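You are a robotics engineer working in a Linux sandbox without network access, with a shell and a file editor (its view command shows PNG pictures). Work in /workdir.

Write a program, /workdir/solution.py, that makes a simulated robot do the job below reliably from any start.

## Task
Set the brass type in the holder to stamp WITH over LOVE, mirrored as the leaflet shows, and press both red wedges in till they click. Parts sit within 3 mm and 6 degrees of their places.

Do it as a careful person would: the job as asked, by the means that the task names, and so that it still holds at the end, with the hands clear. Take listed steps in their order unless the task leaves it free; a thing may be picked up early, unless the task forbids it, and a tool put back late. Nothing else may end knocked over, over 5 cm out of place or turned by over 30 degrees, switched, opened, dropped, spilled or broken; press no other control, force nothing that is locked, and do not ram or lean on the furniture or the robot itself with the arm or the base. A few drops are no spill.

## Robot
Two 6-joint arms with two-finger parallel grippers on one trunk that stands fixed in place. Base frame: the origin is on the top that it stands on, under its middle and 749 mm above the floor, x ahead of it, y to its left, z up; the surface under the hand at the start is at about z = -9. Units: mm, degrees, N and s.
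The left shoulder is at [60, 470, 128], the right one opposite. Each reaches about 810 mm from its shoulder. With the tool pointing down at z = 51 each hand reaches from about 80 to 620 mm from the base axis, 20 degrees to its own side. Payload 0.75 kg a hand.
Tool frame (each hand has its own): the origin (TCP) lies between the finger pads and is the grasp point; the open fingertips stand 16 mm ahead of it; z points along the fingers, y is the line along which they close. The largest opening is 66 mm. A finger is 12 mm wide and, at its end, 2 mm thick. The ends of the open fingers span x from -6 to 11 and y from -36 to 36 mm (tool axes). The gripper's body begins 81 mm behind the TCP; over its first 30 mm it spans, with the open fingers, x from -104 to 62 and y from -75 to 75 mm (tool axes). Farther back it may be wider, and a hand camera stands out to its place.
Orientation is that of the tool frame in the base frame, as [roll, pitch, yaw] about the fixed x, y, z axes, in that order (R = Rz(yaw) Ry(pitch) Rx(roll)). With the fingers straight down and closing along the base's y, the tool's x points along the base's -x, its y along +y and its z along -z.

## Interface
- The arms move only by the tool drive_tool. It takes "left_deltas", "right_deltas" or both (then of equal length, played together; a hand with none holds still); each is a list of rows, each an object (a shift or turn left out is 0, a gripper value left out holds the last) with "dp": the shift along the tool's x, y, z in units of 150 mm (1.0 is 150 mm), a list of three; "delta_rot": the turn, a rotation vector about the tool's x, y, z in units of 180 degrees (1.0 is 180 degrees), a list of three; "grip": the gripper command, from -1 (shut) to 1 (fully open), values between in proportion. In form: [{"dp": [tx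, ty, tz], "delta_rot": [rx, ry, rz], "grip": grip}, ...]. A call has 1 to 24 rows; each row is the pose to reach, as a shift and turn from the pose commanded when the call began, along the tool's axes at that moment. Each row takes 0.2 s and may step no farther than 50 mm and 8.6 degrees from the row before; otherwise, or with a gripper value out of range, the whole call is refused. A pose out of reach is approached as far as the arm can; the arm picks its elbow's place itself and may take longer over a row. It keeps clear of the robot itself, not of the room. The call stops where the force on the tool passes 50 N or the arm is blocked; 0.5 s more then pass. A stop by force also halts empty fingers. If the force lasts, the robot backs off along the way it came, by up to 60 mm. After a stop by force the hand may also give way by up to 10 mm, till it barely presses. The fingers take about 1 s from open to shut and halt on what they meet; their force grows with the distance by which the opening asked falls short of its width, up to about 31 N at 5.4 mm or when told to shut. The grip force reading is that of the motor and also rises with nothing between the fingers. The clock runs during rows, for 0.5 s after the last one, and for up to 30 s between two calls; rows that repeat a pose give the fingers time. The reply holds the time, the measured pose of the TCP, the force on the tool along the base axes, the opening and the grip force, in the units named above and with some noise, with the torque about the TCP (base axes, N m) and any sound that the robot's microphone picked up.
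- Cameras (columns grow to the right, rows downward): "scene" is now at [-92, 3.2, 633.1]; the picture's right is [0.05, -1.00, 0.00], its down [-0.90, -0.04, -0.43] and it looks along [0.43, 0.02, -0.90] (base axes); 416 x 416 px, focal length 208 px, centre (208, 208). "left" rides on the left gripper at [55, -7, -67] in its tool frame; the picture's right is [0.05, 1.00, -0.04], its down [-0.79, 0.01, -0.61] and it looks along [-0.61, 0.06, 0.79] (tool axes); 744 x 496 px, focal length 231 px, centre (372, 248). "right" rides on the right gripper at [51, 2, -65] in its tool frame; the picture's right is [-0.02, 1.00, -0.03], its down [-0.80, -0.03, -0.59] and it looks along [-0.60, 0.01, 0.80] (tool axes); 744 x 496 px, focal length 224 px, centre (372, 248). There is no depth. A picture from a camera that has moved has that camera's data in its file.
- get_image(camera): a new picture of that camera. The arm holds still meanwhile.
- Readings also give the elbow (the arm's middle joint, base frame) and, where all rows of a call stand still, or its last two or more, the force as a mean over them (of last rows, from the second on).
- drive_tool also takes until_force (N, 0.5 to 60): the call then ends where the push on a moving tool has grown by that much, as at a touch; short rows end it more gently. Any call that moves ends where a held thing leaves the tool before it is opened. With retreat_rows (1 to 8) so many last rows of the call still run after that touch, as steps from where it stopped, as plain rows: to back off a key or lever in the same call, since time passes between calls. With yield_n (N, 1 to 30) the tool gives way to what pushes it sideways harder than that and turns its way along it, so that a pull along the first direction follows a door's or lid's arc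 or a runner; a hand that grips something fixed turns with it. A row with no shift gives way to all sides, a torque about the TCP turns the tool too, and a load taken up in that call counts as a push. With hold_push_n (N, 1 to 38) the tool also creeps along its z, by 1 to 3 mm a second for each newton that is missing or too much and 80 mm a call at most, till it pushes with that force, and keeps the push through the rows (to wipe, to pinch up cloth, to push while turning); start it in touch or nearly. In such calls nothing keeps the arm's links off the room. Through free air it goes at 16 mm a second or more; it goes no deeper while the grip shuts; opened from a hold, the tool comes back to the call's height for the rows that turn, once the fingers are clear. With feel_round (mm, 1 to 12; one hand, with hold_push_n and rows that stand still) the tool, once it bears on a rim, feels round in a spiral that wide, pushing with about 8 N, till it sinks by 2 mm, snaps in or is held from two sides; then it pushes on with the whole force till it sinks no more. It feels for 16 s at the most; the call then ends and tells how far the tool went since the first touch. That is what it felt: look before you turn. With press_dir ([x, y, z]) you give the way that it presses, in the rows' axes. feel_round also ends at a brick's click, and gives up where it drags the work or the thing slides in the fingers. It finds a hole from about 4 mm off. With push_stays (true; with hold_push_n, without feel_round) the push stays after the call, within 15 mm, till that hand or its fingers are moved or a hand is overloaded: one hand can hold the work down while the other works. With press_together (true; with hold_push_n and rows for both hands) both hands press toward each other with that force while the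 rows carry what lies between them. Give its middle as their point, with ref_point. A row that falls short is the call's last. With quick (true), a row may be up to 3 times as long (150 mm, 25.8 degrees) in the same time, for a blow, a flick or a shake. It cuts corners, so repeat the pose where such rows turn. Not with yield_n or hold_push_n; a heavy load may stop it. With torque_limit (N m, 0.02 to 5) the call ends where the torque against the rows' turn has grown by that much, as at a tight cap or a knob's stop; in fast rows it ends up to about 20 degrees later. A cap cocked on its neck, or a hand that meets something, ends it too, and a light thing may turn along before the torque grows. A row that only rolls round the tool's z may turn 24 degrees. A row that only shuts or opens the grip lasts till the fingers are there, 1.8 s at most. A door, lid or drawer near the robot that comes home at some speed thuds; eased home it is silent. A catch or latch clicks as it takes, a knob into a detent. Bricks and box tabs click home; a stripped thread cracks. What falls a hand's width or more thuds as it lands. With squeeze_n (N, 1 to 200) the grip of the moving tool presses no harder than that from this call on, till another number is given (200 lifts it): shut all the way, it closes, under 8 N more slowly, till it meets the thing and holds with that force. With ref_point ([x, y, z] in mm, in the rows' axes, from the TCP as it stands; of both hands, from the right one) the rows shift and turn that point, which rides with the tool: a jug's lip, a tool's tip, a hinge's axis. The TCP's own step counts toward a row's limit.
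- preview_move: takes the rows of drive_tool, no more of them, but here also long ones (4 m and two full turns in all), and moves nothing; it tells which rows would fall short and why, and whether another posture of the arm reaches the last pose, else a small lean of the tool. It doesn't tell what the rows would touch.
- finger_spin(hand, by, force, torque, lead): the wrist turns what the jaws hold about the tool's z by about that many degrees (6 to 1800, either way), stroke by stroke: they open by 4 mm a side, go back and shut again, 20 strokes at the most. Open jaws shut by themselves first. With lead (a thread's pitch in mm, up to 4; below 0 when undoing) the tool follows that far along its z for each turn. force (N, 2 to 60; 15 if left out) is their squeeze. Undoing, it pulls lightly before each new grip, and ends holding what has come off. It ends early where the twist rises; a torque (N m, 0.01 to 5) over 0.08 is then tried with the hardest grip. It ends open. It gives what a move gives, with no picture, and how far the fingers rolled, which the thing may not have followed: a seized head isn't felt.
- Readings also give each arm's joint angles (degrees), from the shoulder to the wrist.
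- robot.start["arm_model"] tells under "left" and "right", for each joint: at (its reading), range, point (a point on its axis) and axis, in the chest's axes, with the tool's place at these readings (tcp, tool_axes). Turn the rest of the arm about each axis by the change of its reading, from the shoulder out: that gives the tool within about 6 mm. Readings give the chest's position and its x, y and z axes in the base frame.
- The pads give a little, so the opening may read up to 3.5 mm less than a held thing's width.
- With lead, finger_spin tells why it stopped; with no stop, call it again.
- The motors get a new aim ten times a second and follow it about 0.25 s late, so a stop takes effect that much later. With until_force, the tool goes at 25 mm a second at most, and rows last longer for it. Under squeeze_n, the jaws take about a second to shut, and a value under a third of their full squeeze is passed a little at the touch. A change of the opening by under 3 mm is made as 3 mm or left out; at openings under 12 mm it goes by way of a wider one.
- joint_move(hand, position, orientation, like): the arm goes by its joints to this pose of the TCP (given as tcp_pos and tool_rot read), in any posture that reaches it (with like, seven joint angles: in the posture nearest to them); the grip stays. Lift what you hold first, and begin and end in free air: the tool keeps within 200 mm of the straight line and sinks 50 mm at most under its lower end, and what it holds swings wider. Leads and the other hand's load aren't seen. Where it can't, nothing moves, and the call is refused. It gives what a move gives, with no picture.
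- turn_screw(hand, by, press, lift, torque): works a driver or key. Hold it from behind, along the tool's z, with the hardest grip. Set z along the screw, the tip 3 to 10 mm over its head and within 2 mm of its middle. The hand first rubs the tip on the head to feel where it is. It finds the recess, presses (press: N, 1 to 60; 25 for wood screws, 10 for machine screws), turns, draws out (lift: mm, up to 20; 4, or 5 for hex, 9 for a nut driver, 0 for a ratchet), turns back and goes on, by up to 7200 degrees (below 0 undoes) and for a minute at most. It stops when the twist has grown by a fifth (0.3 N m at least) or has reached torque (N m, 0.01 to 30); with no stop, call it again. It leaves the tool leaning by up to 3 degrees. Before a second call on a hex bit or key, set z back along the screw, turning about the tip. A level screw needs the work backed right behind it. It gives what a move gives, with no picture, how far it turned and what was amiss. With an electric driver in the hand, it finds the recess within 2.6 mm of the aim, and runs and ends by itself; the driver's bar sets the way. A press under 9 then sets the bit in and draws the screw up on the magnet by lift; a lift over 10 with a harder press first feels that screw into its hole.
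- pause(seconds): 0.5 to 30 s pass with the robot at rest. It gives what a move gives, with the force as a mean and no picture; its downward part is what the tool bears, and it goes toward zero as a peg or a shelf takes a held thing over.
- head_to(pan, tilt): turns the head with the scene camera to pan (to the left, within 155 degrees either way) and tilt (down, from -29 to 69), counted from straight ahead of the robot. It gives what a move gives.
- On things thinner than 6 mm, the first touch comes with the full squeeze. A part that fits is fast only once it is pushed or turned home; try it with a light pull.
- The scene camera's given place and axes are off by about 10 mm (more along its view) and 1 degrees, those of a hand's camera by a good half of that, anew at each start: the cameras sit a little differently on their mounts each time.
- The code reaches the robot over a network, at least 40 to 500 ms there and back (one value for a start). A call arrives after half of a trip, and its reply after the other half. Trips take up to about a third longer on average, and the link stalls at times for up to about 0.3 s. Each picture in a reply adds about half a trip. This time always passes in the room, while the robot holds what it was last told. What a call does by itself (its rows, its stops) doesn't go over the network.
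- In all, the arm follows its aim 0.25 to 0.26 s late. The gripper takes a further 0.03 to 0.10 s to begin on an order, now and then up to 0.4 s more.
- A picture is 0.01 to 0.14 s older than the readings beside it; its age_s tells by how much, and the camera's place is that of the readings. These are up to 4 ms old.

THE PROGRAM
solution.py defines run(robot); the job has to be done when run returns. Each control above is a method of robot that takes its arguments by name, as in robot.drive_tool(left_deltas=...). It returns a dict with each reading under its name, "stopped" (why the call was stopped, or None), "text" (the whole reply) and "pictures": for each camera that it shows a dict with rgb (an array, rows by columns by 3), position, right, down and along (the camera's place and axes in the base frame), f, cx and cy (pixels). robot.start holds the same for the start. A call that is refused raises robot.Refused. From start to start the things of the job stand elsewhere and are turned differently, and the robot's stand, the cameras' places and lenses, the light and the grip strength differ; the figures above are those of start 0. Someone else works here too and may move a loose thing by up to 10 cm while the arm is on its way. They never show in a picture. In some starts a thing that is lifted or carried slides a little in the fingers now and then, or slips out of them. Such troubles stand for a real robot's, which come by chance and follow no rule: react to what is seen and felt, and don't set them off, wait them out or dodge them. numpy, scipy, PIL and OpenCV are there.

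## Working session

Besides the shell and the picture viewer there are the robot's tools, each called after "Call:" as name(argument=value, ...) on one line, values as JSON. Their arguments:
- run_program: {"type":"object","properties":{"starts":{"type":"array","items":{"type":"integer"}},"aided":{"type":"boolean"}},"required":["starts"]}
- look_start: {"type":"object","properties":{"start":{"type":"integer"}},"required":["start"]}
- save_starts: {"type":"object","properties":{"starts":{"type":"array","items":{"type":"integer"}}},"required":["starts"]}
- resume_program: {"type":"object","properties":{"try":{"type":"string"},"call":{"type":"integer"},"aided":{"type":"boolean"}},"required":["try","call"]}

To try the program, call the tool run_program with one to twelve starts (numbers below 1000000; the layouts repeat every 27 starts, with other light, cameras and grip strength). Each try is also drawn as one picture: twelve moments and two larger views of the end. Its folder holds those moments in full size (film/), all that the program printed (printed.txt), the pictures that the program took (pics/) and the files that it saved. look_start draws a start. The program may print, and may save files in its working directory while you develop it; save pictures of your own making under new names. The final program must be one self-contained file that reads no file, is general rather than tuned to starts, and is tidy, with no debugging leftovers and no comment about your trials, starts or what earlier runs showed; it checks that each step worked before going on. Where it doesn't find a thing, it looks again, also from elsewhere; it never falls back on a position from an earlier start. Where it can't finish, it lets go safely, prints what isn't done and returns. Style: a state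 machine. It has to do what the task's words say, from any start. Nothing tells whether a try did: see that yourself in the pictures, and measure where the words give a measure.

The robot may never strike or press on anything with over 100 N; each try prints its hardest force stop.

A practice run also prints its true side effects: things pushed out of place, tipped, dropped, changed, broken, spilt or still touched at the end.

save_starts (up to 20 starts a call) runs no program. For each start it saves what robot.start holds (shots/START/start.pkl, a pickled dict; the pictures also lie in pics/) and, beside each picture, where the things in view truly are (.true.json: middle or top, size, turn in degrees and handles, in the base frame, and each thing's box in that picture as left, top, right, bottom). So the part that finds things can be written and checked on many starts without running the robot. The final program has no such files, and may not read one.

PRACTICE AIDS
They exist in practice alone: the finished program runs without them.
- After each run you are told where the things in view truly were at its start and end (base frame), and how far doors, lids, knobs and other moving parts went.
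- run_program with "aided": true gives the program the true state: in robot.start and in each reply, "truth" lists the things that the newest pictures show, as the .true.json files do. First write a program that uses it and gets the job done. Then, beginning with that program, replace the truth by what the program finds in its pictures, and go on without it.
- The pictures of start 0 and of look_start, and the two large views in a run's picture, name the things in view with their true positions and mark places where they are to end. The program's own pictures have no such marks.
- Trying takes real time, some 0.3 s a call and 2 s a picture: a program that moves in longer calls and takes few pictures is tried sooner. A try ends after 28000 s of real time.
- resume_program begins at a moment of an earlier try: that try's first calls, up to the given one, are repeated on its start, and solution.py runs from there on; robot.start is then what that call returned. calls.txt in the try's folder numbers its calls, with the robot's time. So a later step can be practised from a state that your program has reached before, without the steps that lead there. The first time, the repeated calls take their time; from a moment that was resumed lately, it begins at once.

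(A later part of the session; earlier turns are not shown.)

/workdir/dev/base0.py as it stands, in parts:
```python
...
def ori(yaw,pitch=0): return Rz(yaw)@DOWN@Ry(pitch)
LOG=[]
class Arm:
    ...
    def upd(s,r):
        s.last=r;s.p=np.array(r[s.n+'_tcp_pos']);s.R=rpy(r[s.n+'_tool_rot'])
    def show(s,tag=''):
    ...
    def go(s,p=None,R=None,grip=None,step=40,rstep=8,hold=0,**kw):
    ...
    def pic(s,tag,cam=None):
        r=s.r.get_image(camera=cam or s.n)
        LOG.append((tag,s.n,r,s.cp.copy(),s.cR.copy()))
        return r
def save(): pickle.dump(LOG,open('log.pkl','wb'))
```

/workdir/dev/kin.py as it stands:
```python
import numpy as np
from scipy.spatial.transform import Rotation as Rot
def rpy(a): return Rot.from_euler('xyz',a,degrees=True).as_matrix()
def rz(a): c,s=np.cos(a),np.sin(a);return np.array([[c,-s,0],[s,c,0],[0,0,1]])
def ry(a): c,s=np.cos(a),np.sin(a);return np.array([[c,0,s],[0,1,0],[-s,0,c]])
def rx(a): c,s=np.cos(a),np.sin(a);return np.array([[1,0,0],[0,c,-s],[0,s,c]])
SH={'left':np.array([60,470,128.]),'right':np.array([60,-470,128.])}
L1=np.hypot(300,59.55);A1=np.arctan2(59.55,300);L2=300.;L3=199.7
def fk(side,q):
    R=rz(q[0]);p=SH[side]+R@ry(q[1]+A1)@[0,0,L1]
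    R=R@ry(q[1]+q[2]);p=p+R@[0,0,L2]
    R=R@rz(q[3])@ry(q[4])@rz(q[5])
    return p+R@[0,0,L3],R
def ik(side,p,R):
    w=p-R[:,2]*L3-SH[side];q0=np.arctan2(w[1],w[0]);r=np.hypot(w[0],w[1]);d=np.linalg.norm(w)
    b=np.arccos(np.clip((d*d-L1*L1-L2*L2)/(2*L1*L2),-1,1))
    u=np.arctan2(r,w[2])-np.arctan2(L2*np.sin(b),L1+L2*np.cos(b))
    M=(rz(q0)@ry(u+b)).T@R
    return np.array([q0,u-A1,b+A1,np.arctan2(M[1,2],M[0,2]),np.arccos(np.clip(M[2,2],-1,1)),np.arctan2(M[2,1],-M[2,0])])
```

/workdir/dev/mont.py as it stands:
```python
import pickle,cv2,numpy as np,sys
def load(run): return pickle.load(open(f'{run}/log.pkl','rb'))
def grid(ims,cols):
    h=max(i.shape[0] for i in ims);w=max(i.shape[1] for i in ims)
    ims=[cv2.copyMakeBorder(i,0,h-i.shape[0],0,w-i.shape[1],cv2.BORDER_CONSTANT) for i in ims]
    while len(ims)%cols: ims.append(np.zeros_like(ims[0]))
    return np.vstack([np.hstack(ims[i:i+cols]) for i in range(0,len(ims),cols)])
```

```bash
cd /workdir; cut -c1-170 runs/005_start0/printed.txt | sed -n 1,56p; python3 - <<'E'
import sys;sys.path.insert(0,'dev')
from mont import *
L=[l for l in load('runs/005_start0') if l[0]!='move']
im=lambda i:list(L[i][2]['pictures'].values())[0]['rgb'][::-1,::-1,::-1].copy()
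g=lambda a:(255*(a/255.)**0.6).astype(np.uint8)
cv2.imwrite('v/a.png',grid([g(im(i)) for i in (0,1,3,4,5,8)],2))
cv2.imwrite('v/b.png',grid([cv2.resize(g(im(i))[170:300,250:490],None,fx=3,fy=3,interpolation=cv2.INTER_CUBIC) for i in range(9,15)],2))
E
```

```text
l 2.2 err [-2.10  4.00 -1.70] qerr [-0.16 -0.38  0.93  0.38  0.16 -0.20] moved [ 0.00  0.00  0.00  0.00  0.00  0.00] F [-6.2, 11.7, -2.1] 65.9 None
r 5.6 err [-0.40 -2.90 -2.00] qerr [-0.07 -0.34  0.44 -0.75 -0.19  0.34] moved [ 0.00  0.00  0.00  0.00  0.00  0.00] F [-3.3, -3.7, 1.2] 65.9 None
r 7.1 err [  1.50  -1.20 -10.40] qerr [-0.06  0.60  1.01 -0.29 -0.73 -0.04] moved [ 0.01 -1.48 -8.85 -4.84  7.99  9.38] F [2.0, 2.0, -5.7] 65.9 None
r 8.7 err [-2.60 -3.20 -4.80] qerr [-0.01 -0.29  0.89 -0.44  0.20 -0.25] moved [  4.45  11.82 -13.49  -1.82  -1.43   4.10] F [-5.9, -5.1, -3.1] 65.9 None
r 10.4 err [ 1.70  0.10 -7.50] qerr [ 0.12  0.89 -0.09 -1.25 -0.16  0.34] moved [ 12.70  -7.02  20.28   8.15 -20.32  -3.66] F [6.2, 7.9, 1.3] 65.9 None
r 12.3 err [ 0.70  0.70 -8.30] qerr [ 0.30  0.79  0.48 -0.45 -0.43  0.49] moved [-22.16  -7.63  -4.58  -5.16  25.82  -4.13] F [1.9, 1.1, -6.1] 65.9 None
l 15.4 err [-0.10  0.10 -1.10] qerr [-0.16  0.18 -0.08  0.37  0.15  0.10] moved [ -0.00   0.57  -1.00  -0.01  -0.01 -89.70] F [-1.4, 1.9, -0.7] 65.9 None
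l 19.1 err [ 0.00  0.60 -1.10] qerr [-0.18  0.14  0.00  0.50  0.16 -0.44] moved [-0.02 -0.05  0.08  0.13  0.02 89.47] F [-1.7, 4.7, -0.5] 65.9 None
l 22.3 err [ 0.00  0.50 -1.10] qerr [-0.15  0.19 -0.08  0.41  0.24 -0.39] moved [ 0.03  0.05 -0.08 -0.09  0.08 90.04] F [-1.7, 3.6, 0.2] 65.9 None
l 25.0 err [ 0.00  0.50 -1.10] qerr [-0.15  0.19 -0.08  0.41  0.24 -0.39] moved [ 0.00  0.00  0.00  0.00  0.00  0.00] F [-3.0, 6.9, -0.5] 26.0 None
r 27.3 err [ 0.20 -3.70 -3.30] qerr [-0.15 -0.08  0.13 -2.03  0.16  1.35] moved [ 18.61  19.80   4.50  19.49 -30.23 -15.41] F [-4.5, -5.7, 1.6] 65.9 None
l 28.8 err [ 1.80 -1.30 -5.90] qerr [-0.06  1.24 -0.60  0.36  0.32 -0.43] moved [ 4.03 -9.11 14.58 -0.05 -4.86  3.90] F [7.7, -11.6, 1.9] 26.0 None
l 31.9 err [ 1.50 -0.50 -6.40] qerr [-0.10  1.12 -0.34  0.51  0.20 -0.20] moved [ -0.04  -0.12   0.27   0.15  -0.12 -89.77] F [6.8, -8.9, -0.8] 26.0 None
l 33.1 err [ 0.10  2.20 -2.30] qerr [-0.09 -0.08  0.57  0.54 -0.09  0.06] moved [ -5.05  12.77 -20.23   0.03   6.88  -4.79] F [-6.6, 13.2, -3.5] 26.0 None
r 36.8 err [-1.80 -1.00 -1.80] qerr [ 0.24 -0.47  0.79 -0.26 -0.51 -0.03] moved [-11.46 -16.78  -7.84 -62.01  48.24 123.99] F [-4.9, -4.3, -4.6] 65.9 None
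l 38.6 err [ 1.90  1.60 -1.30] qerr [ 0.04  0.41 -0.63  0.61  0.51 -0.42] moved [ 13.09  28.00 -27.92 -23.17  19.01  10.62] F [-13.2, 16.4, -0.1] 26.0 None
l 40.9 err [ 1.80  1.60 -1.30] qerr [ 0.05  0.33 -0.49  0.59  0.41 -0.31] moved [ 0.00 -0.08  0.14 -0.02 -0.10  0.11] F [-13.0, 15.6, -0.6] 65.9 None
l 43.4 err [ 1.80  1.60 -1.30] qerr [ 0.05  0.33 -0.49  0.59  0.41 -0.31] moved [ 0.00  0.00  0.00  0.00  0.00  0.00] F [-13.7, 15.1, -1.5] 50.0 None
l 46.0 err [ 1.80  1.60 -1.30] qerr [ 0.05  0.33 -0.49  0.59  0.41 -0.31] moved [ 0.00  0.00  0.00  0.00  0.00  0.00] F [-12.8, 16.5, -0.7] 40.0 None
l 48.5 err [ 1.80  1.60 -1.30] qerr [ 0.05  0.33 -0.49  0.59  0.41 -0.31] moved [ 0.00  0.00  0.00  0.00  0.00  0.00] F [-13.4, 15.3, -1.1] 26.0 None
l 51.0 err [ 1.80  1.60 -1.30] qerr [ 0.05  0.33 -0.49  0.59  0.41 -0.31] moved [ 0.00  0.00  0.00  0.00  0.00  0.00] F [-13.4, 15.1, -0.5] 14.0 None
l 53.5 err [ 1.80  1.60 -1.30] qerr [ 0.05  0.33 -0.49  0.59  0.41 -0.31] moved [ 0.00  0.00  0.00  0.00  0.00  0.00] F [-13.7, 14.7, -1.5] 0.0 None
l 56.7 err [ 1.80  1.60 -1.30] qerr [ 0.05  0.33 -0.49  0.59  0.41 -0.31] moved [ 0.00  0.00  0.00  0.00  0.00  0.00] F [-13.9, 15.2, -1.7] 65.7 None
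l 60.2 err [  2.10   1.60 -11.90] qerr [ 0.16  1.76 -0.78  0.36  0.56 -0.43] moved [ -8.41 -16.02  24.89  23.00 -26.78  83.22] F [10.8, -17.8, -1.4] 65.7 None
l 61.2 err [ -0.30   1.70 -11.90] qerr [-0.07  1.46 -0.25  0.36  0.33 -0.45] moved [ 0.01 -0.01  0.01  0.01 -0.01  0.21] F [4.0, -6.6, -2.4] 65.7 None
l 62.1 err [ -1.80   1.70 -11.30] qerr [-0.19  1.18  0.12  0.32  0.15 -0.37] moved [ 0.11  0.02 -0.15 -0.05  0.05  0.32] F [-2.9, 5.1, -6.1] 65.7 None
l 63.1 err [-1.30  1.20 -8.70] qerr [-0.18  0.91  0.08  0.33  0.10 -0.45] moved [ 0.25  0.03 -0.57  0.02  0.18  0.15] F [-4.8, 6.4, -4.1] 65.7 None
l 64.0 err [-1.60  1.10 -5.80] qerr [-0.24  0.53  0.20  0.40  0.09 -0.42] moved [ 0.17 -0.08 -0.42  0.07  0.23  0.26] F [-4.9, 6.2, -2.7] 65.7 None
l 65.0 err [ 1.00  1.20 -5.80] qerr [ 0.01  0.82 -0.33  0.40  0.32 -0.17] moved [ 0.02 -0.01  0.01  0.00 -0.01  0.02] F [1.8, -2.2, -2.8] 65.7 None
l 65.9 err [ 3.50  1.10 -5.80] qerr [ 0.24  1.14 -0.89  0.40  0.56 -0.05] moved [-0.01  0.02 -0.04 -0.00  0.02 -0.10] F [7.4, -10.8, 0.1] 65.7 None
l 66.9 err [ 2.90  1.80 -9.50] qerr [ 0.24  1.52 -0.82  0.35  0.62 -0.04] moved [-0.23  0.08  0.59 -0.05 -0.17 -0.23] F [9.8, -16.9, -0.1] 65.7 None
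l 67.8 err [  2.20   1.00 -11.00] qerr [ 0.13  1.84 -1.09  0.36  0.80 -0.16] moved [-0.35  0.03  0.25  0.01 -0.05 -0.36] F [10.2, -17.3, -0.6] 65.7 None
l 68.8 err [  3.10   1.90 -12.20] qerr [ 0.27  1.83 -0.84  0.36  0.55 -0.02] moved [-0.10 -0.29  0.76 -0.00 -0.46 -0.10] F [11.7, -18.0, -0.7] 65.7 None
l 69.7 err [  2.50   1.50 -12.10] qerr [ 0.19  1.83 -0.85  0.35  0.56 -0.10] moved [-0.31 -0.29  0.49 -0.01 -0.20 -0.31] F [11.2, -19.4, -0.4] 65.7 None
l 70.7 err [  2.60   2.10 -12.00] qerr [ 0.24  1.72 -0.67  0.35  0.49 -0.05] moved [-0.19 -0.39  0.67 -0.00 -0.28 -0.19] F [9.6, -15.3, -0.8] 65.7 None
l 71.6 err [  2.60   1.60 -11.50] qerr [ 0.18  1.74 -0.80  0.43  0.55 -0.03] moved [-0.30 -0.25  0.35  0.08 -0.15 -0.22] F [11.4, -17.8, 0.2] 65.7 None
l 72.5 err [  0.00   1.70 -11.60] qerr [-0.07  1.44 -0.25  0.43  0.30 -0.28] moved [-0.00 -0.02  0.06 -0.00 -0.04 -0.00] F [3.4, -6.1, -2.6] 65.7 None
l 73.5 err [ -2.20   1.90 -11.60] qerr [-0.27  1.16  0.24  0.43  0.09 -0.48] moved [ 0.04 -0.00  0.01  0.00 -0.00  0.04] F [-1.6, 2.4, -4.0] 65.7 None
l 74.4 err [-1.30  2.20 -9.70] qerr [-0.14  0.86  0.39  0.37 -0.07 -0.43] moved [ 0.37 -0.02 -0.35 -0.06  0.06  0.29] F [-4.7, 6.0, -5.4] 65.7 None
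l 75.4 err [-0.60  1.60 -6.10] qerr [-0.11  0.58  0.18  0.39  0.06 -0.40] moved [ 0.26  0.00 -0.72  0.02  0.35  0.26] F [-5.9, 10.3, -4.0] 65.7 None
l 76.3 err [ 0.40 -0.60 -5.80] qerr [-0.15  1.09 -0.78  0.39  0.51 -0.44] moved [ 0.11  0.04 -0.13  0.00  0.09  0.11] F [4.3, -8.2, -0.2] 65.7 None
l 77.2 err [ 0.30 -1.30 -8.00] qerr [-0.17  1.53 -1.12  0.33  0.69 -0.45] moved [ 0.12 -0.02  0.47 -0.07 -0.18  0.13] F [9.1, -15.5, 0.4] 65.7 None
l 78.2 err [ -0.50  -0.70 -11.10] qerr [-0.21  1.77 -0.92  0.32  0.60 -0.49] moved [ 0.11 -0.22  1.00 -0.01 -0.43  0.11] F [11.7, -18.1, -0.3] 65.7 None
l 79.2 err [  0.00  -0.80 -11.50] qerr [-0.19  1.93 -1.11  0.37  0.72 -0.49] moved [ 0.17 -0.29  0.60  0.06 -0.22  0.15] F [10.6, -17.8, -1.0] 65.7 None
l 80.1 err [ -0.10   1.80 -11.60] qerr [-0.04  1.45 -0.26  0.37  0.34 -0.34] moved [-0.00 -0.02  0.06 -0.00 -0.04 -0.00] F [2.4, -4.3, -3.6] 65.7 None
l 81.1 err [  0.60   3.10 -10.00] qerr [ 0.11  1.04  0.15  0.35  0.13 -0.18] moved [ 0.00  0.04 -0.39 -0.02  0.13  0.01] F [-3.2, 5.7, -5.6] 65.7 None
l 82.0 err [ 1.70  3.60 -6.00] qerr [ 0.26  0.51  0.29  0.31  0.07 -0.02] moved [ 0.00 -0.07 -0.68 -0.04  0.30  0.02] F [-5.6, 9.8, -3.4] 65.7 None
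l 83.0 err [ 1.70  2.30 -1.40] qerr [ 0.15  0.02  0.24  0.39 -0.02 -0.14] moved [-0.25 -0.02 -0.87  0.08  0.26 -0.27] F [-9.8, 14.7, -2.6] 65.7 None
l 83.9 err [ 2.30  2.90 -1.00] qerr [ 0.24 -0.05  0.28  0.39  0.00 -0.05] moved [-0.05  0.41 -0.80 -0.00  0.39 -0.05] F [-9.4, 15.2, -1.4] 65.7 None
l 84.9 err [ 1.50  2.50 -1.10] qerr [ 0.15  0.04  0.14  0.35  0.19 -0.12] moved [-0.23  0.57 -0.99 -0.04  0.56 -0.22] F [-9.5, 14.8, -1.6] 65.7 None
l 85.8 err [ 2.20  2.40 -0.70] qerr [ 0.20  0.02  0.11  0.39  0.11 -0.08] moved [-0.10  0.46 -0.89  0.03  0.30 -0.10] F [-9.7, 14.2, -2.0] 65.7 None
l 86.8 err [ 1.90  2.70 -1.30] qerr [ 0.19 -0.05  0.35  0.38 -0.06 -0.09] moved [-0.15  0.42 -0.64 -0.00  0.22 -0.15] F [-9.6, 16.6, -1.5] 65.7 None
l 87.8 err [ 2.00  0.00 -1.20] qerr [ 0.04  0.49 -0.63  0.38  0.39 -0.23] moved [-0.00  0.05 -0.10 -0.00  0.06 -0.00] F [1.9, -2.4, 2.4] 65.7 None
l 88.7 err [ 0.30 -0.20 -5.50] qerr [-0.11  0.93 -0.58  0.33  0.38 -0.38] moved [-0.01 -0.04  0.92 -0.05 -0.38 -0.00] F [7.0, -11.0, 2.1] 65.7 None
l 89.6 err [ 0.20 -0.30 -9.10] qerr [-0.14  1.47 -0.83  0.37  0.54 -0.42] moved [ 0.11  0.06  0.60  0.04 -0.22  0.10] F [8.9, -17.1, 0.1] 65.7 None
l 90.6 err [ -0.40  -0.20 -12.40] qerr [-0.18  1.84 -0.82  0.36  0.52 -0.47] moved [ 0.10 -0.11  0.85 -0.01 -0.38  0.09] F [10.7, -18.3, -1.1] 65.7 None
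```

View /workdir/v/a.png

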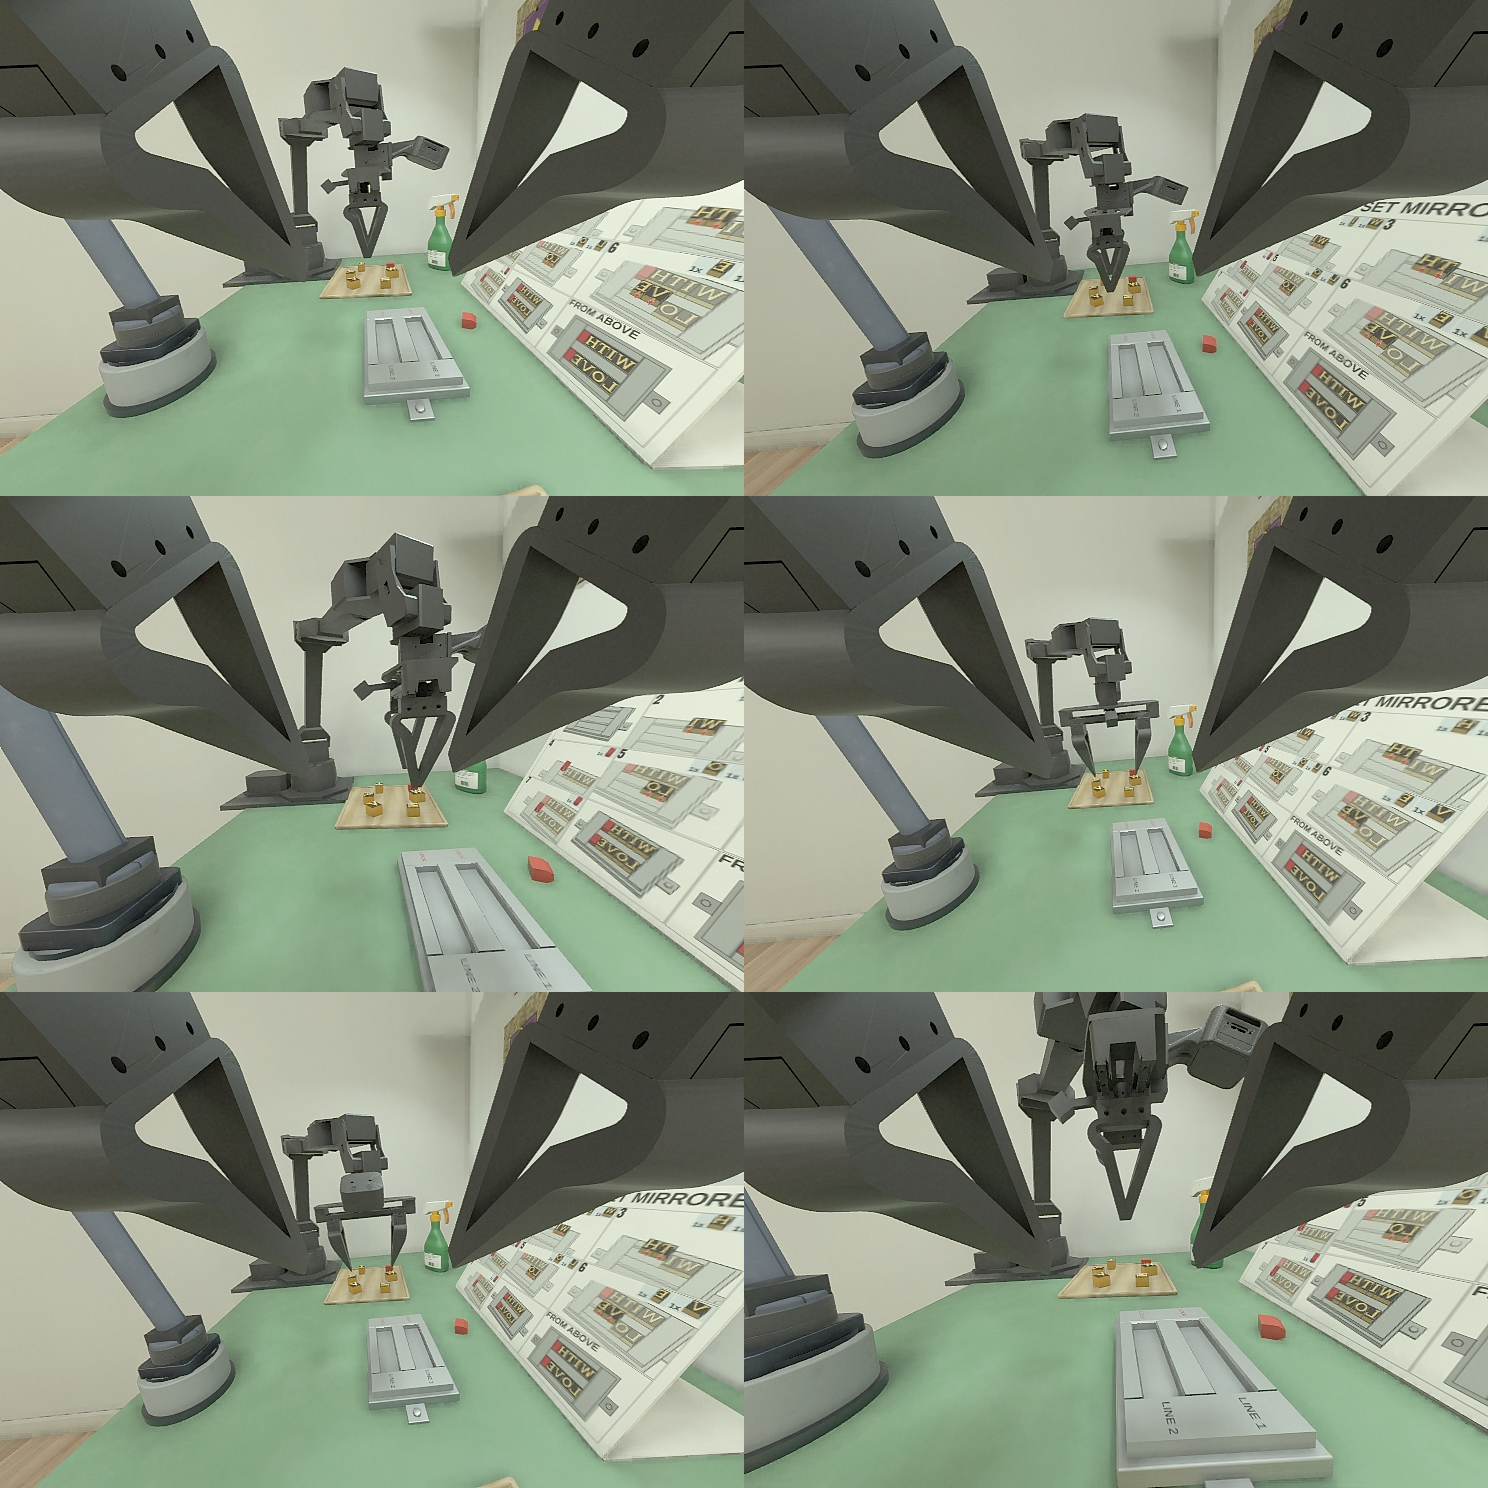

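View /workdir/v/b.png

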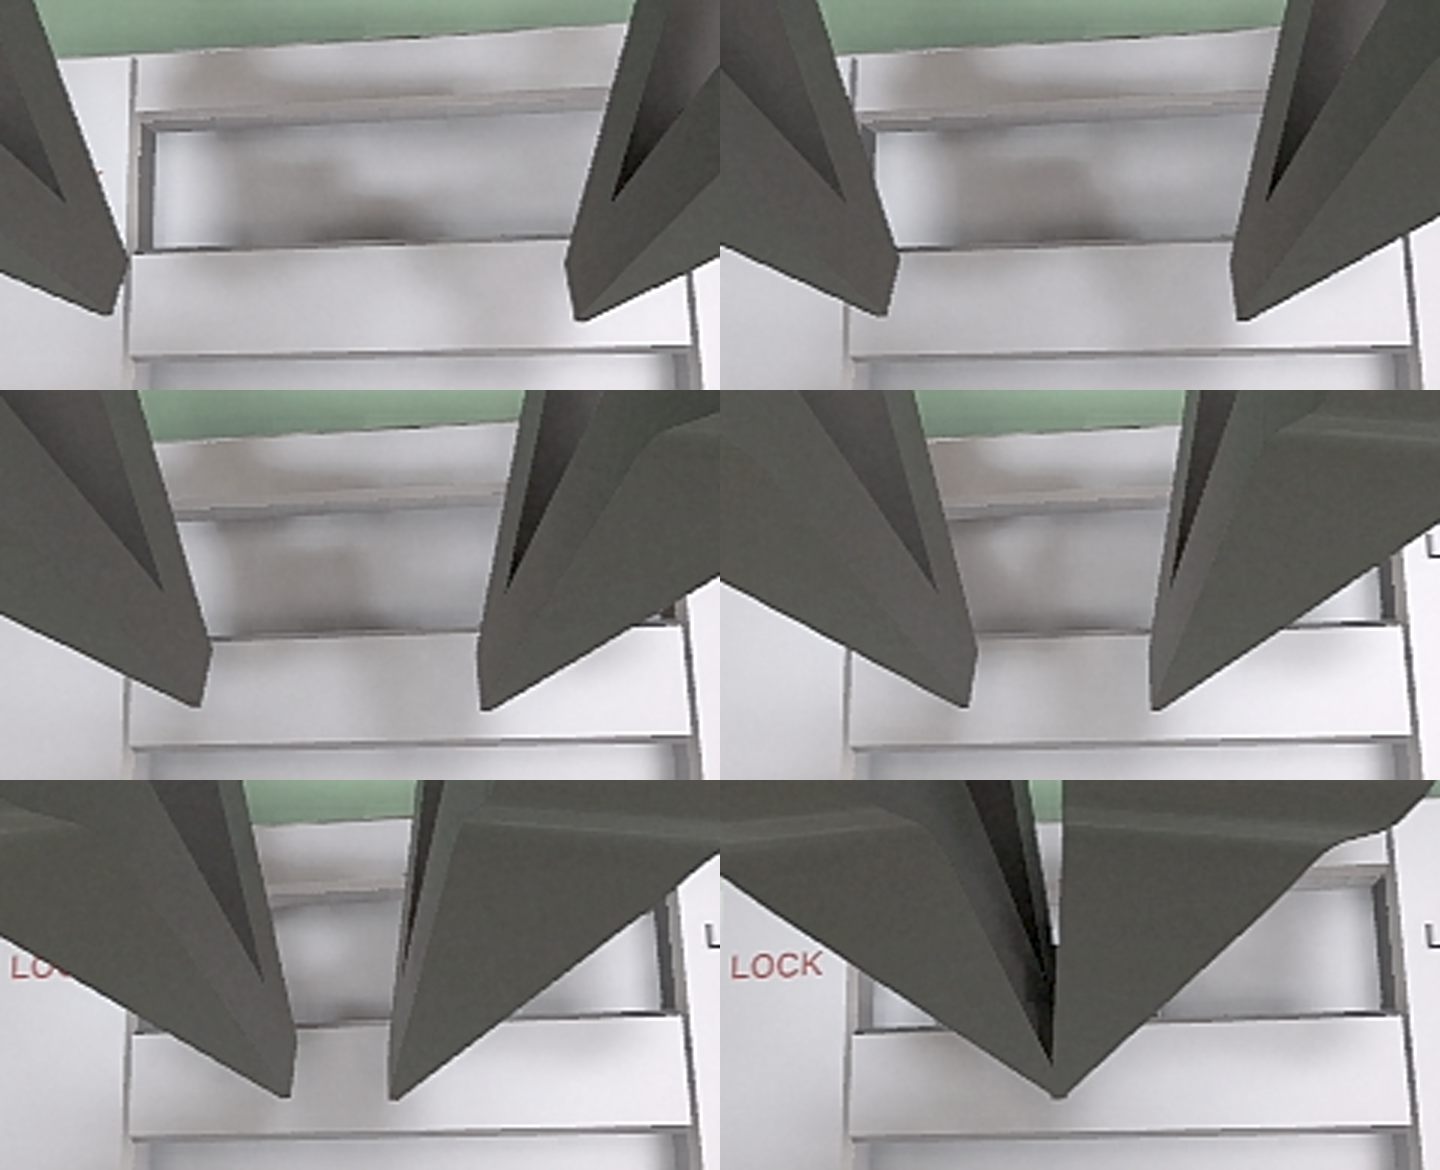

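```bash
cd /workdir; python3 - <<'E'
import sys;sys.path.insert(0,'dev')
from mont import *
from kin import *
np.set_printoptions(precision=2,suppress=True,linewidth=200)
L=[l for l in load('runs/005_start0') if l[0]=='move' and l[1]=='left']
def jac(side,q):
    p,R=fk(side,q);J=np.zeros((6,6))
    for j in range(6):
        d=np.zeros(6);d[j]=1e-6;p2,R2=fk(side,q+d)
        J[:3,j]=(p2-p)/1e-6/1000;J[3:,j]=Rot.from_matrix(R2@R.T).as_rotvec()/1e-6
    return J
E=[];T=[]
for _,n,r,cp,cR in L[16:-1]:
    q=ik(n,np.array(r[n+'_tcp_pos']),rpy(r[n+'_tool_rot']));qc=ik(n,cp,cR)
    E.append(q-qc);T.append(jac(n,q).T@np.r_[r[n+'_force'],r[n+'_torque']])
E=np.array(E);T=np.array(T)
for j in range(6):
    k,b=np.polyfit(E[:,j],T[:,j],1);print(j,'k',k,'zero at deg',np.degrees(-b/k),'res',np.std(T[:,j]-k*E[:,j]-b),'range',T[:,j].min(),T[:,j].max())
for s in range(0,40,3):
    st=pickle.load(open(f'shots/{s}/start.pkl','rb'));p=st['pictures']['scene']
    out=[]
    for n in ('left','right'):
        c=st['pictures'][n];R=rpy(st[n+'_tool_rot']);C=R.T@np.c_[c['right'],c['down'],c['along']]
        C0=np.array([[0,1,0],[-.8,0,-.6],[-.6,0,.8]]).T
        out+=[c['f'],R.T@(c['position']-st[n+'_tcp_pos']),Rot.from_matrix(C@C0.T).as_rotvec(degrees=True)]
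    print(s,p['position'],p['f'],st['head pan, tilt'],*out)
P=np.array([[pickle.load(open(f'shots/{s}/start.pkl','rb'))[n+'_tcp_pos'] for n in ('left','right')] for s in range(40)]);print(P.min(0),P.max(0))
ims=[]
for s in range(27):
    p=pickle.load(open(f'shots/{s}/start.pkl','rb'))['pictures']['scene']
    X,Y=np.meshgrid(np.arange(750,-100,-4.),np.arange(650,-650,-4.),indexing='ij')
    W=np.stack([X,Y,0*X],-1)-p['position'];z=W@p['along']
    im=cv2.remap(p['rgb'][...,::-1],(p['cx']+p['f']*(W@p['right'])/z).astype('f4'),(p['cy']+p['f']*(W@p['down'])/z).astype('f4'),cv2.INTER_LINEAR)
    cv2.putText(im,str(s),(5,20),0,.7,(0,0,255),2);ims.append(im)
cv2.imwrite('v/a.png',grid(ims,5))
E
```

```text
0 k 21.5249170717607 zero at deg 0.20325015985694314 res 0.22738149186376436 range -0.6495049871535497 0.29347459971914425
1 k -42.04421235366645 zero at deg 2.1881437829324497 res 1.6128510445623363 range -1.9582421510142873 3.7156353957261055
2 k 402.82050780654964 zero at deg -0.20273798255691927 res 1.190237696349684 range -5.691043690368165 5.122284634108396
3 k -13.039206936079989 zero at deg -0.2340418839862455 res 0.10034974185170982 range -0.33659698844095987 0.08622395505316527
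4 k -393.41754145056774 zero at deg 0.15238545018899882 res 1.329949366127242 range -4.150376934255531 3.5019140149374235
5 k 7.854726702397504 zero at deg -0.13368059858737713 res 0.022411174939147727 range -0.10632243078124225 0.07412577825728191
0 [-92.    3.2 633.1] 208.0 [2.7, 64.3] 230.9 [ 54.32  -8.4  -68.02] [-2.24 -0.99 -2.66] 223.5 [ 49.89   2.57 -64.11] [-1.69  0.4   1.15]
3 [-97.7  -2.9 628.8] 173.1 [-2.6, 68.1] 209.0 [ 49.36  -6.13 -63.54] [ 0.51  5.48 -5.1 ] 247.8 [ 48.16   0.51 -66.48] [ 2.76 -1.29  6.28]
6 [-70.6   4.6 656.6] 157.0 [2.9, 47.3] 255.1 [ 54.17  -8.26 -69.02] [ 1.3   0.93 -7.08] 252.1 [ 46.87   6.71 -66.73] [-3.37  4.92  5.67]
9 [-85.1  11.7 635.1] 160.2 [8.8, 60.1] 209.7 [ 47.3   -2.69 -68.55] [-5.75 -2.61 -0.66] 217.1 [ 50.75   2.99 -63.41] [3.9  1.22 3.08]
12 [-94.5   7.5 631.4] 160.2 [6.5, 65.8] 223.6 [ 44.52   0.39 -67.26] [ 0.41 -3.25 -4.46] 230.6 [ 53.58  -2.13 -65.21] [-0.64  3.87  7.53]
15 [-81.5   1.5 642.8] 175.7 [1.1, 56.7] 218.2 [ 53.46  -2.02 -63.57] [ 3.01  1.55 -6.8 ] 239.1 [ 54.36   1.25 -65.95] [-2.47  0.27 -0.02]
18 [-82.7   0.8 641.5] 169.9 [0.5, 57.7] 208.6 [ 51.33  -9.95 -66.78] [ 2.54  6.12 -0.66] 261.2 [ 51.79   2.28 -66.49] [-2.25 -1.69  7.34]
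21 [-73.2   1.  652.6] 164.8 [0.7, 49.9] 229.8 [ 53.63   0.27 -65.96] [ 0.37 -1.27 -7.  ] 243.7 [ 47.22   6.56 -63.11] [-0.4   4.72  8.93]
24 [-79.6  17.6 647. ] 167.3 [12.4, 53.7] 222.6 [ 49.29  -2.4  -67.5 ] [ 4.18  1.12 -5.79] 218.4 [ 48.88  -1.54 -66.36] [0.72 3.45 2.1 ]
27 [-97.3   7.3 629.4] 155.8 [6.6, 67.6] 259.2 [ 54.91  -3.18 -68.67] [ 0.57  2.21 -2.78] 221.8 [ 52.29   9.49 -65.1 ] [-3.44  2.46  4.57]
30 [-78.5  -4.6 646.2] 191.6 [-3.2, 54.3] 247.4 [ 46.7  -11.04 -65.31] [ 0.55  0.28 -4.83] 231.0 [ 55.8   -2.25 -67.59] [-0.52 -2.42  4.19]
33 [-77.2   6.3 647.8] 200.4 [4.4, 53.2] 224.3 [ 51.1  -10.19 -68.86] [ 5.1   4.94 -5.23] 235.4 [ 53.05   1.17 -63.67] [-1.02 -0.79  0.55]
36 [-86.2   5.1 638.3] 177.1 [3.9, 60.1] 264.8 [ 49.6   -4.34 -69.43] [-0.27 -1.31  1.14] 214.1 [ 48.75   4.38 -63.85] [-3.91  1.2   6.11]
39 [-81.7  10.7 643.2] 171.6 [7.8, 56.4] 238.1 [ 45.23   2.28 -59.7 ] [-0.9   2.98 -6.48] 257.9 [ 46.32   8.85 -65.51] [-0.59  6.34  4.43]
[[ 274.1   24.7  205.8]
 [ 263.2 -583.6  194.2]] [[399.7 459.3 331.1]
 [404.2  15.  301.9]]
```

View /workdir/v/a.png

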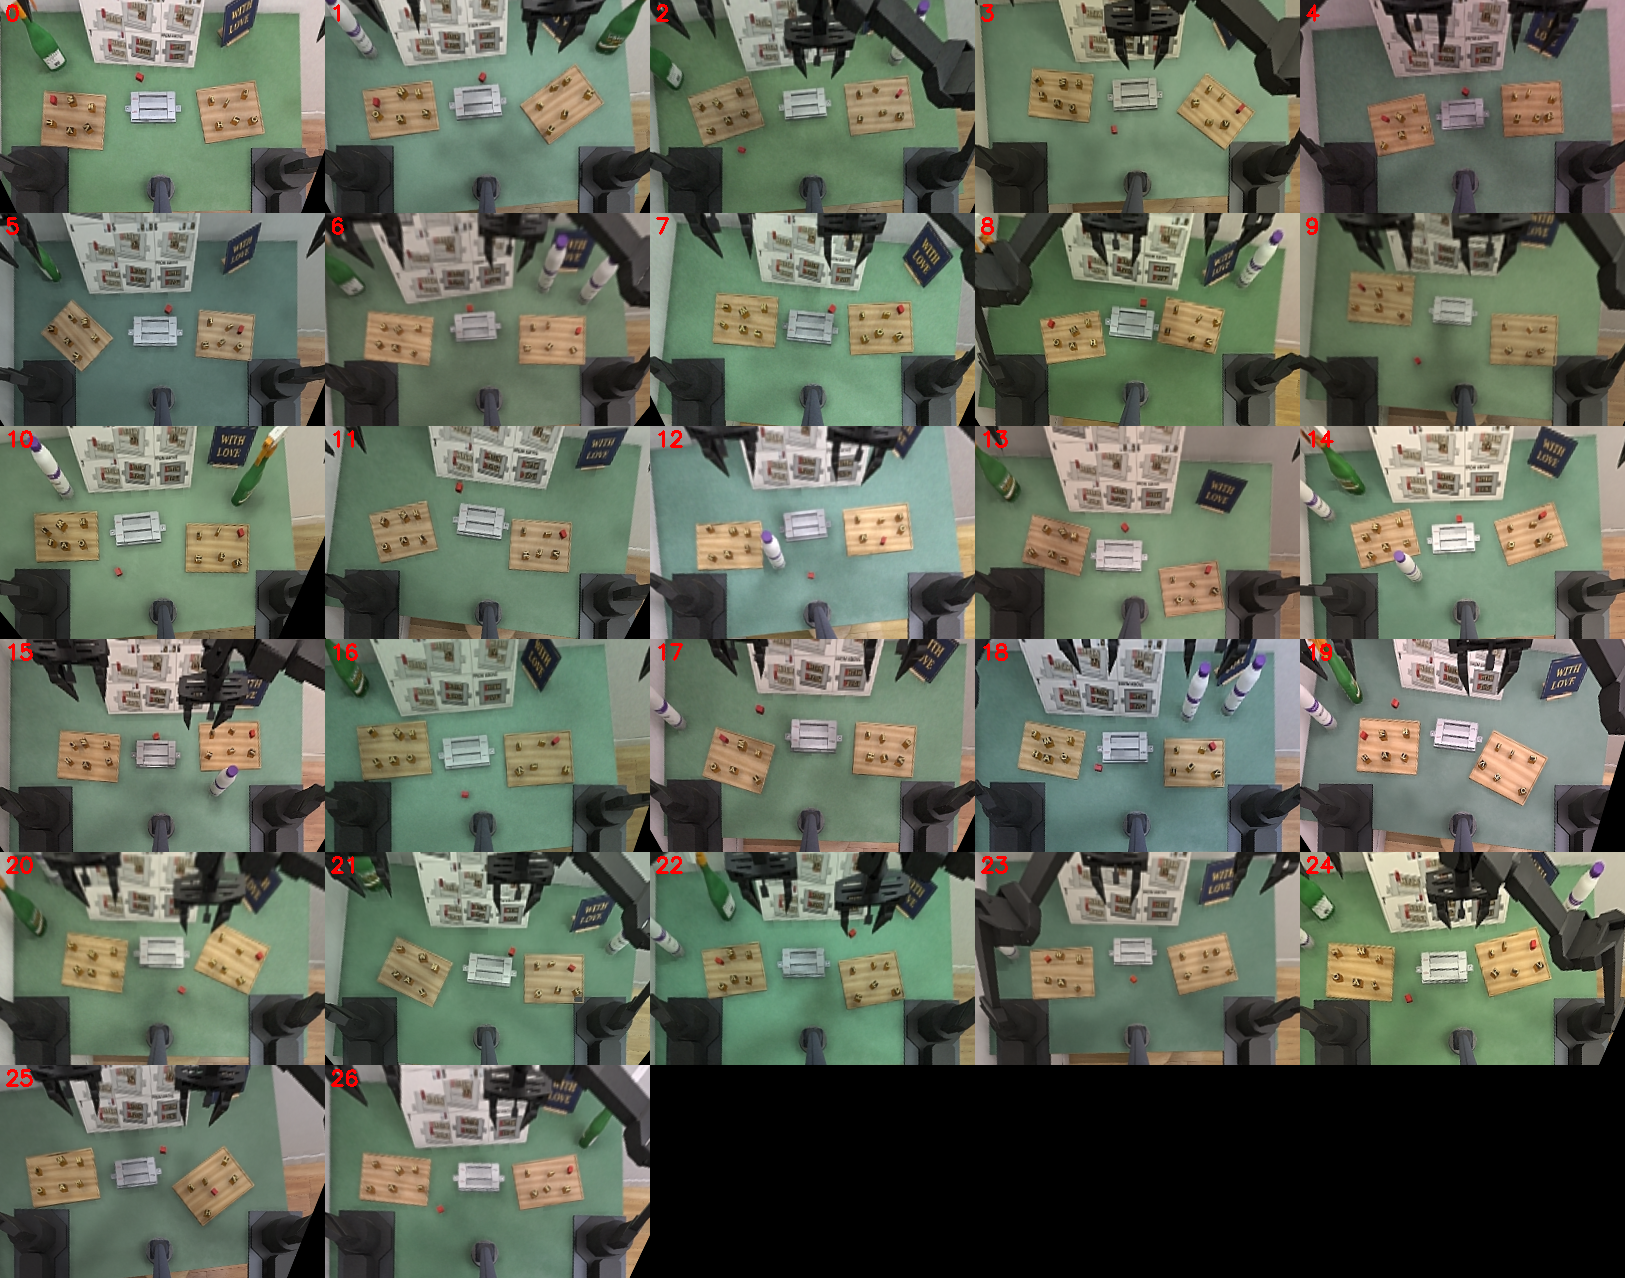

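```bash
cd /workdir; cat > dev/scene0.py <<'E'
def top_view(p,step=4.):
    X,Y=np.meshgrid(np.arange(-100,750,step),np.arange(-650,650,step),indexing='ij')
    W=np.stack([X,Y,0*X],-1)-p['position'];z=W@p['along']
    im=cv2.remap(p['rgb'].astype('f4'),(p['cx']+p['f']*(W@p['right'])/z-.5).astype('f4'),(p['cy']+p['f']*(W@p['down'])/z-.5).astype('f4'),cv2.INTER_LINEAR)
    return X,Y,im
def rough(p):
    X,Y,im=top_view(p)
    zone=(X>150)&(X<480)&(abs(Y-20)<170)
    m=im.min(2);wh=im[zone&(m>np.percentile(m[zone],93))].mean(0)
    n=im/wh+.02;l=np.log(n)
    grey=(n.min(2)>.6)&(l[...,1]-l[...,0]<.1)&(l[...,0]-l[...,2]<.2)
    grey=cv2.morphologyEx(grey.astype('u1'),cv2.MORPH_CLOSE,np.ones((5,5),'u1'));grey=cv2.morphologyEx(grey,cv2.MORPH_OPEN,np.ones((11,11),'u1'))
    k,lab=cv2.connectedComponents(grey);best=None
    for i in range(1,k):
        s=lab==i;c=np.array([X[s].mean(),Y[s].mean()]);a=s.sum()*16
        if 12000<a<35000 and 150<c[0]<450 and abs(c[1])<200: best=c
    return best
E
python3 - <<'E'
import pickle,cv2,numpy as np
exec(open('dev/scene0.py').read())
print([ (s,np.round(rough(pickle.load(open(f'shots/{s}/start.pkl','rb'))['pictures']['scene'])).tolist()) for s in range(27)])
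import sys;sys.path.insert(0,'dev')
from mont import *
from kin import *
np.set_printoptions(precision=2,suppress=True,linewidth=200)
last={}
for t,n,r,cp,cR in load('runs/005_start0'):
    if t=='move': last=r;continue
    c=r['pictures'][n];R=rpy(last[n+'_tool_rot']);C=R.T@np.c_[c['right'],c['down'],c['along']]
    C0=np.array([[0,1,0],[-.8,0,-.6],[-.6,0,.8]]).T
    print(n,R.T@(c['position']-last[n+'_tcp_pos']),Rot.from_matrix(C@C0.T).as_rotvec(degrees=True))
E
cat dev/base0.py dev/kin.py dev/scene0.py > solution.py; cat >> solution.py <<'E'
def show(s,tag=''):
    LOG.append(('move',s.n,s.last,s.cp.copy(),s.cR.copy()))
Arm.show=show
def run(robot):
    A={n:Arm(robot,n) for n in ('left','right')}
    LOG.append(('start','',robot.start,None,None))
    rng=np.random.default_rng(int(robot.start['left_tcp_pos'][0]*10))
    h=rough(robot.start['pictures']['scene'])
    T={(t['name'],tuple(t['centre'])):t for t in robot.start['truth']}.values()
    def goto(a,p,yaw,pitch,grip=None):
        y0=getattr(a,'yaw',0)
        if abs(yaw-y0)>150: a.go((a.cp+p)/2,ori((yaw+y0)/2,pitch))
        a.go(p,ori(yaw,pitch),grip=grip,hold=2);a.yaw=yaw
    for n,sg in (('left',1),('right',-1)):
        goto(A[n],np.array([280,sg*330,260]),0,0)
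    for n,sg in (('left',1),('right',-1)):
        a=A[n]
        P=[t for t in T if ('letter' in t['name'] or 'wedge' in t['name']) and t['centre'][1]*sg>0]
        c=np.mean([t['centre'] for t in P if t['tilt']==0],0)
        goto(a,c+[10,0,150],0,12,66);a.pic('survey')
        goto(a,c+[0,0,110],0,30,50);a.pic('survey')
        for t in P:
            p=np.array(t['centre']);az=np.degrees(np.arctan2(p[1]-sg*470,p[0]-60))
            yaw=(t['yaw']-az+90)%180-90+az
            goto(a,p+[0,0,48],yaw,rng.uniform(0,25),rng.choice([66,50,40]));a.pic(t['name'])
        a.go(a.cp+[0,0,30])
        for dx,dy,z,yaw,pit,g in ((0,20,110,0,10,66),(0,10,60,0,15,40),(-10,20,60,-45,0,26),(20,0,55,-90,-10,26),(-25,30,50,-90,0,66),(0,30,60,45,10,50),(20,0,55,90,15,26),(-25,30,50,90,0,66)):
            goto(a,np.array([h[0]+dx,h[1]+sg*dy,z]),sg*yaw,pit,g);a.pic('holder')
        a.go(a.cp+[0,sg*30,50])
        goto(a,np.array([280,sg*330,260]),0,0)
    a.pic('scene','scene')
    save()
E
```

```text
[(0, [322.0, 38.0]), (1, [346.0, 37.0]), (2, [336.0, 29.0]), (3, [373.0, 10.0]), (4, [294.0, -1.0]), (5, [277.0, 29.0]), (6, [297.0, 47.0]), (7, [294.0, 8.0]), (8, [308.0, 23.0]), (9, [361.0, 37.0]), (10, [341.0, 100.0]), (11, [369.0, 25.0]), (12, [353.0, 25.0]), (13, [233.0, 73.0]), (14, [302.0, 35.0]), (15, [293.0, 26.0]), (16, [298.0, 85.0]), (17, [363.0, -7.0]), (18, [317.0, 50.0]), (19, [369.0, 25.0]), (20, [350.0, -1.0]), (21, [278.0, -9.0]), (22, [306.0, 35.0]), (23, [352.0, 18.0]), (24, [291.0, 74.0]), (25, [321.0, 104.0]), (26, [302.0, 34.0])]
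right [ 49.96   2.77 -63.91] [-1.6   0.11  1.23]
right [ 49.78   2.77 -64.92] [-1.62  0.26  1.09]
right [ 49.33   1.7  -64.01] [-1.48  0.18  1.12]
right [ 50.39   2.66 -64.2 ] [-1.37  0.13  1.33]
right [ 50.16   2.51 -64.24] [-1.6   0.16  1.17]
right [ 50.09   2.51 -64.32] [-1.6   0.16  1.16]
right [ 50.09   2.51 -64.32] [-1.6   0.16  1.16]
right [ 50.54   2.7  -63.66] [-1.5   0.12  1.36]
right [ 50.2    2.72 -64.48] [-1.57  0.2   1.13]
left [ 54.31  -8.43 -67.92] [-2.3  -1.02 -2.66]
left [ 54.31  -8.43 -67.92] [-2.3  -1.02 -2.66]
left [ 54.31  -8.43 -67.92] [-2.3  -1.02 -2.66]
left [ 54.31  -8.43 -67.92] [-2.3  -1.03 -2.66]
left [ 54.31  -8.43 -67.92] [-2.3  -1.03 -2.65]
left [ 54.31  -8.43 -67.92] [-2.3  -1.03 -2.65]
left [ 54.31  -8.43 -67.92] [-2.3  -1.03 -2.65]
```

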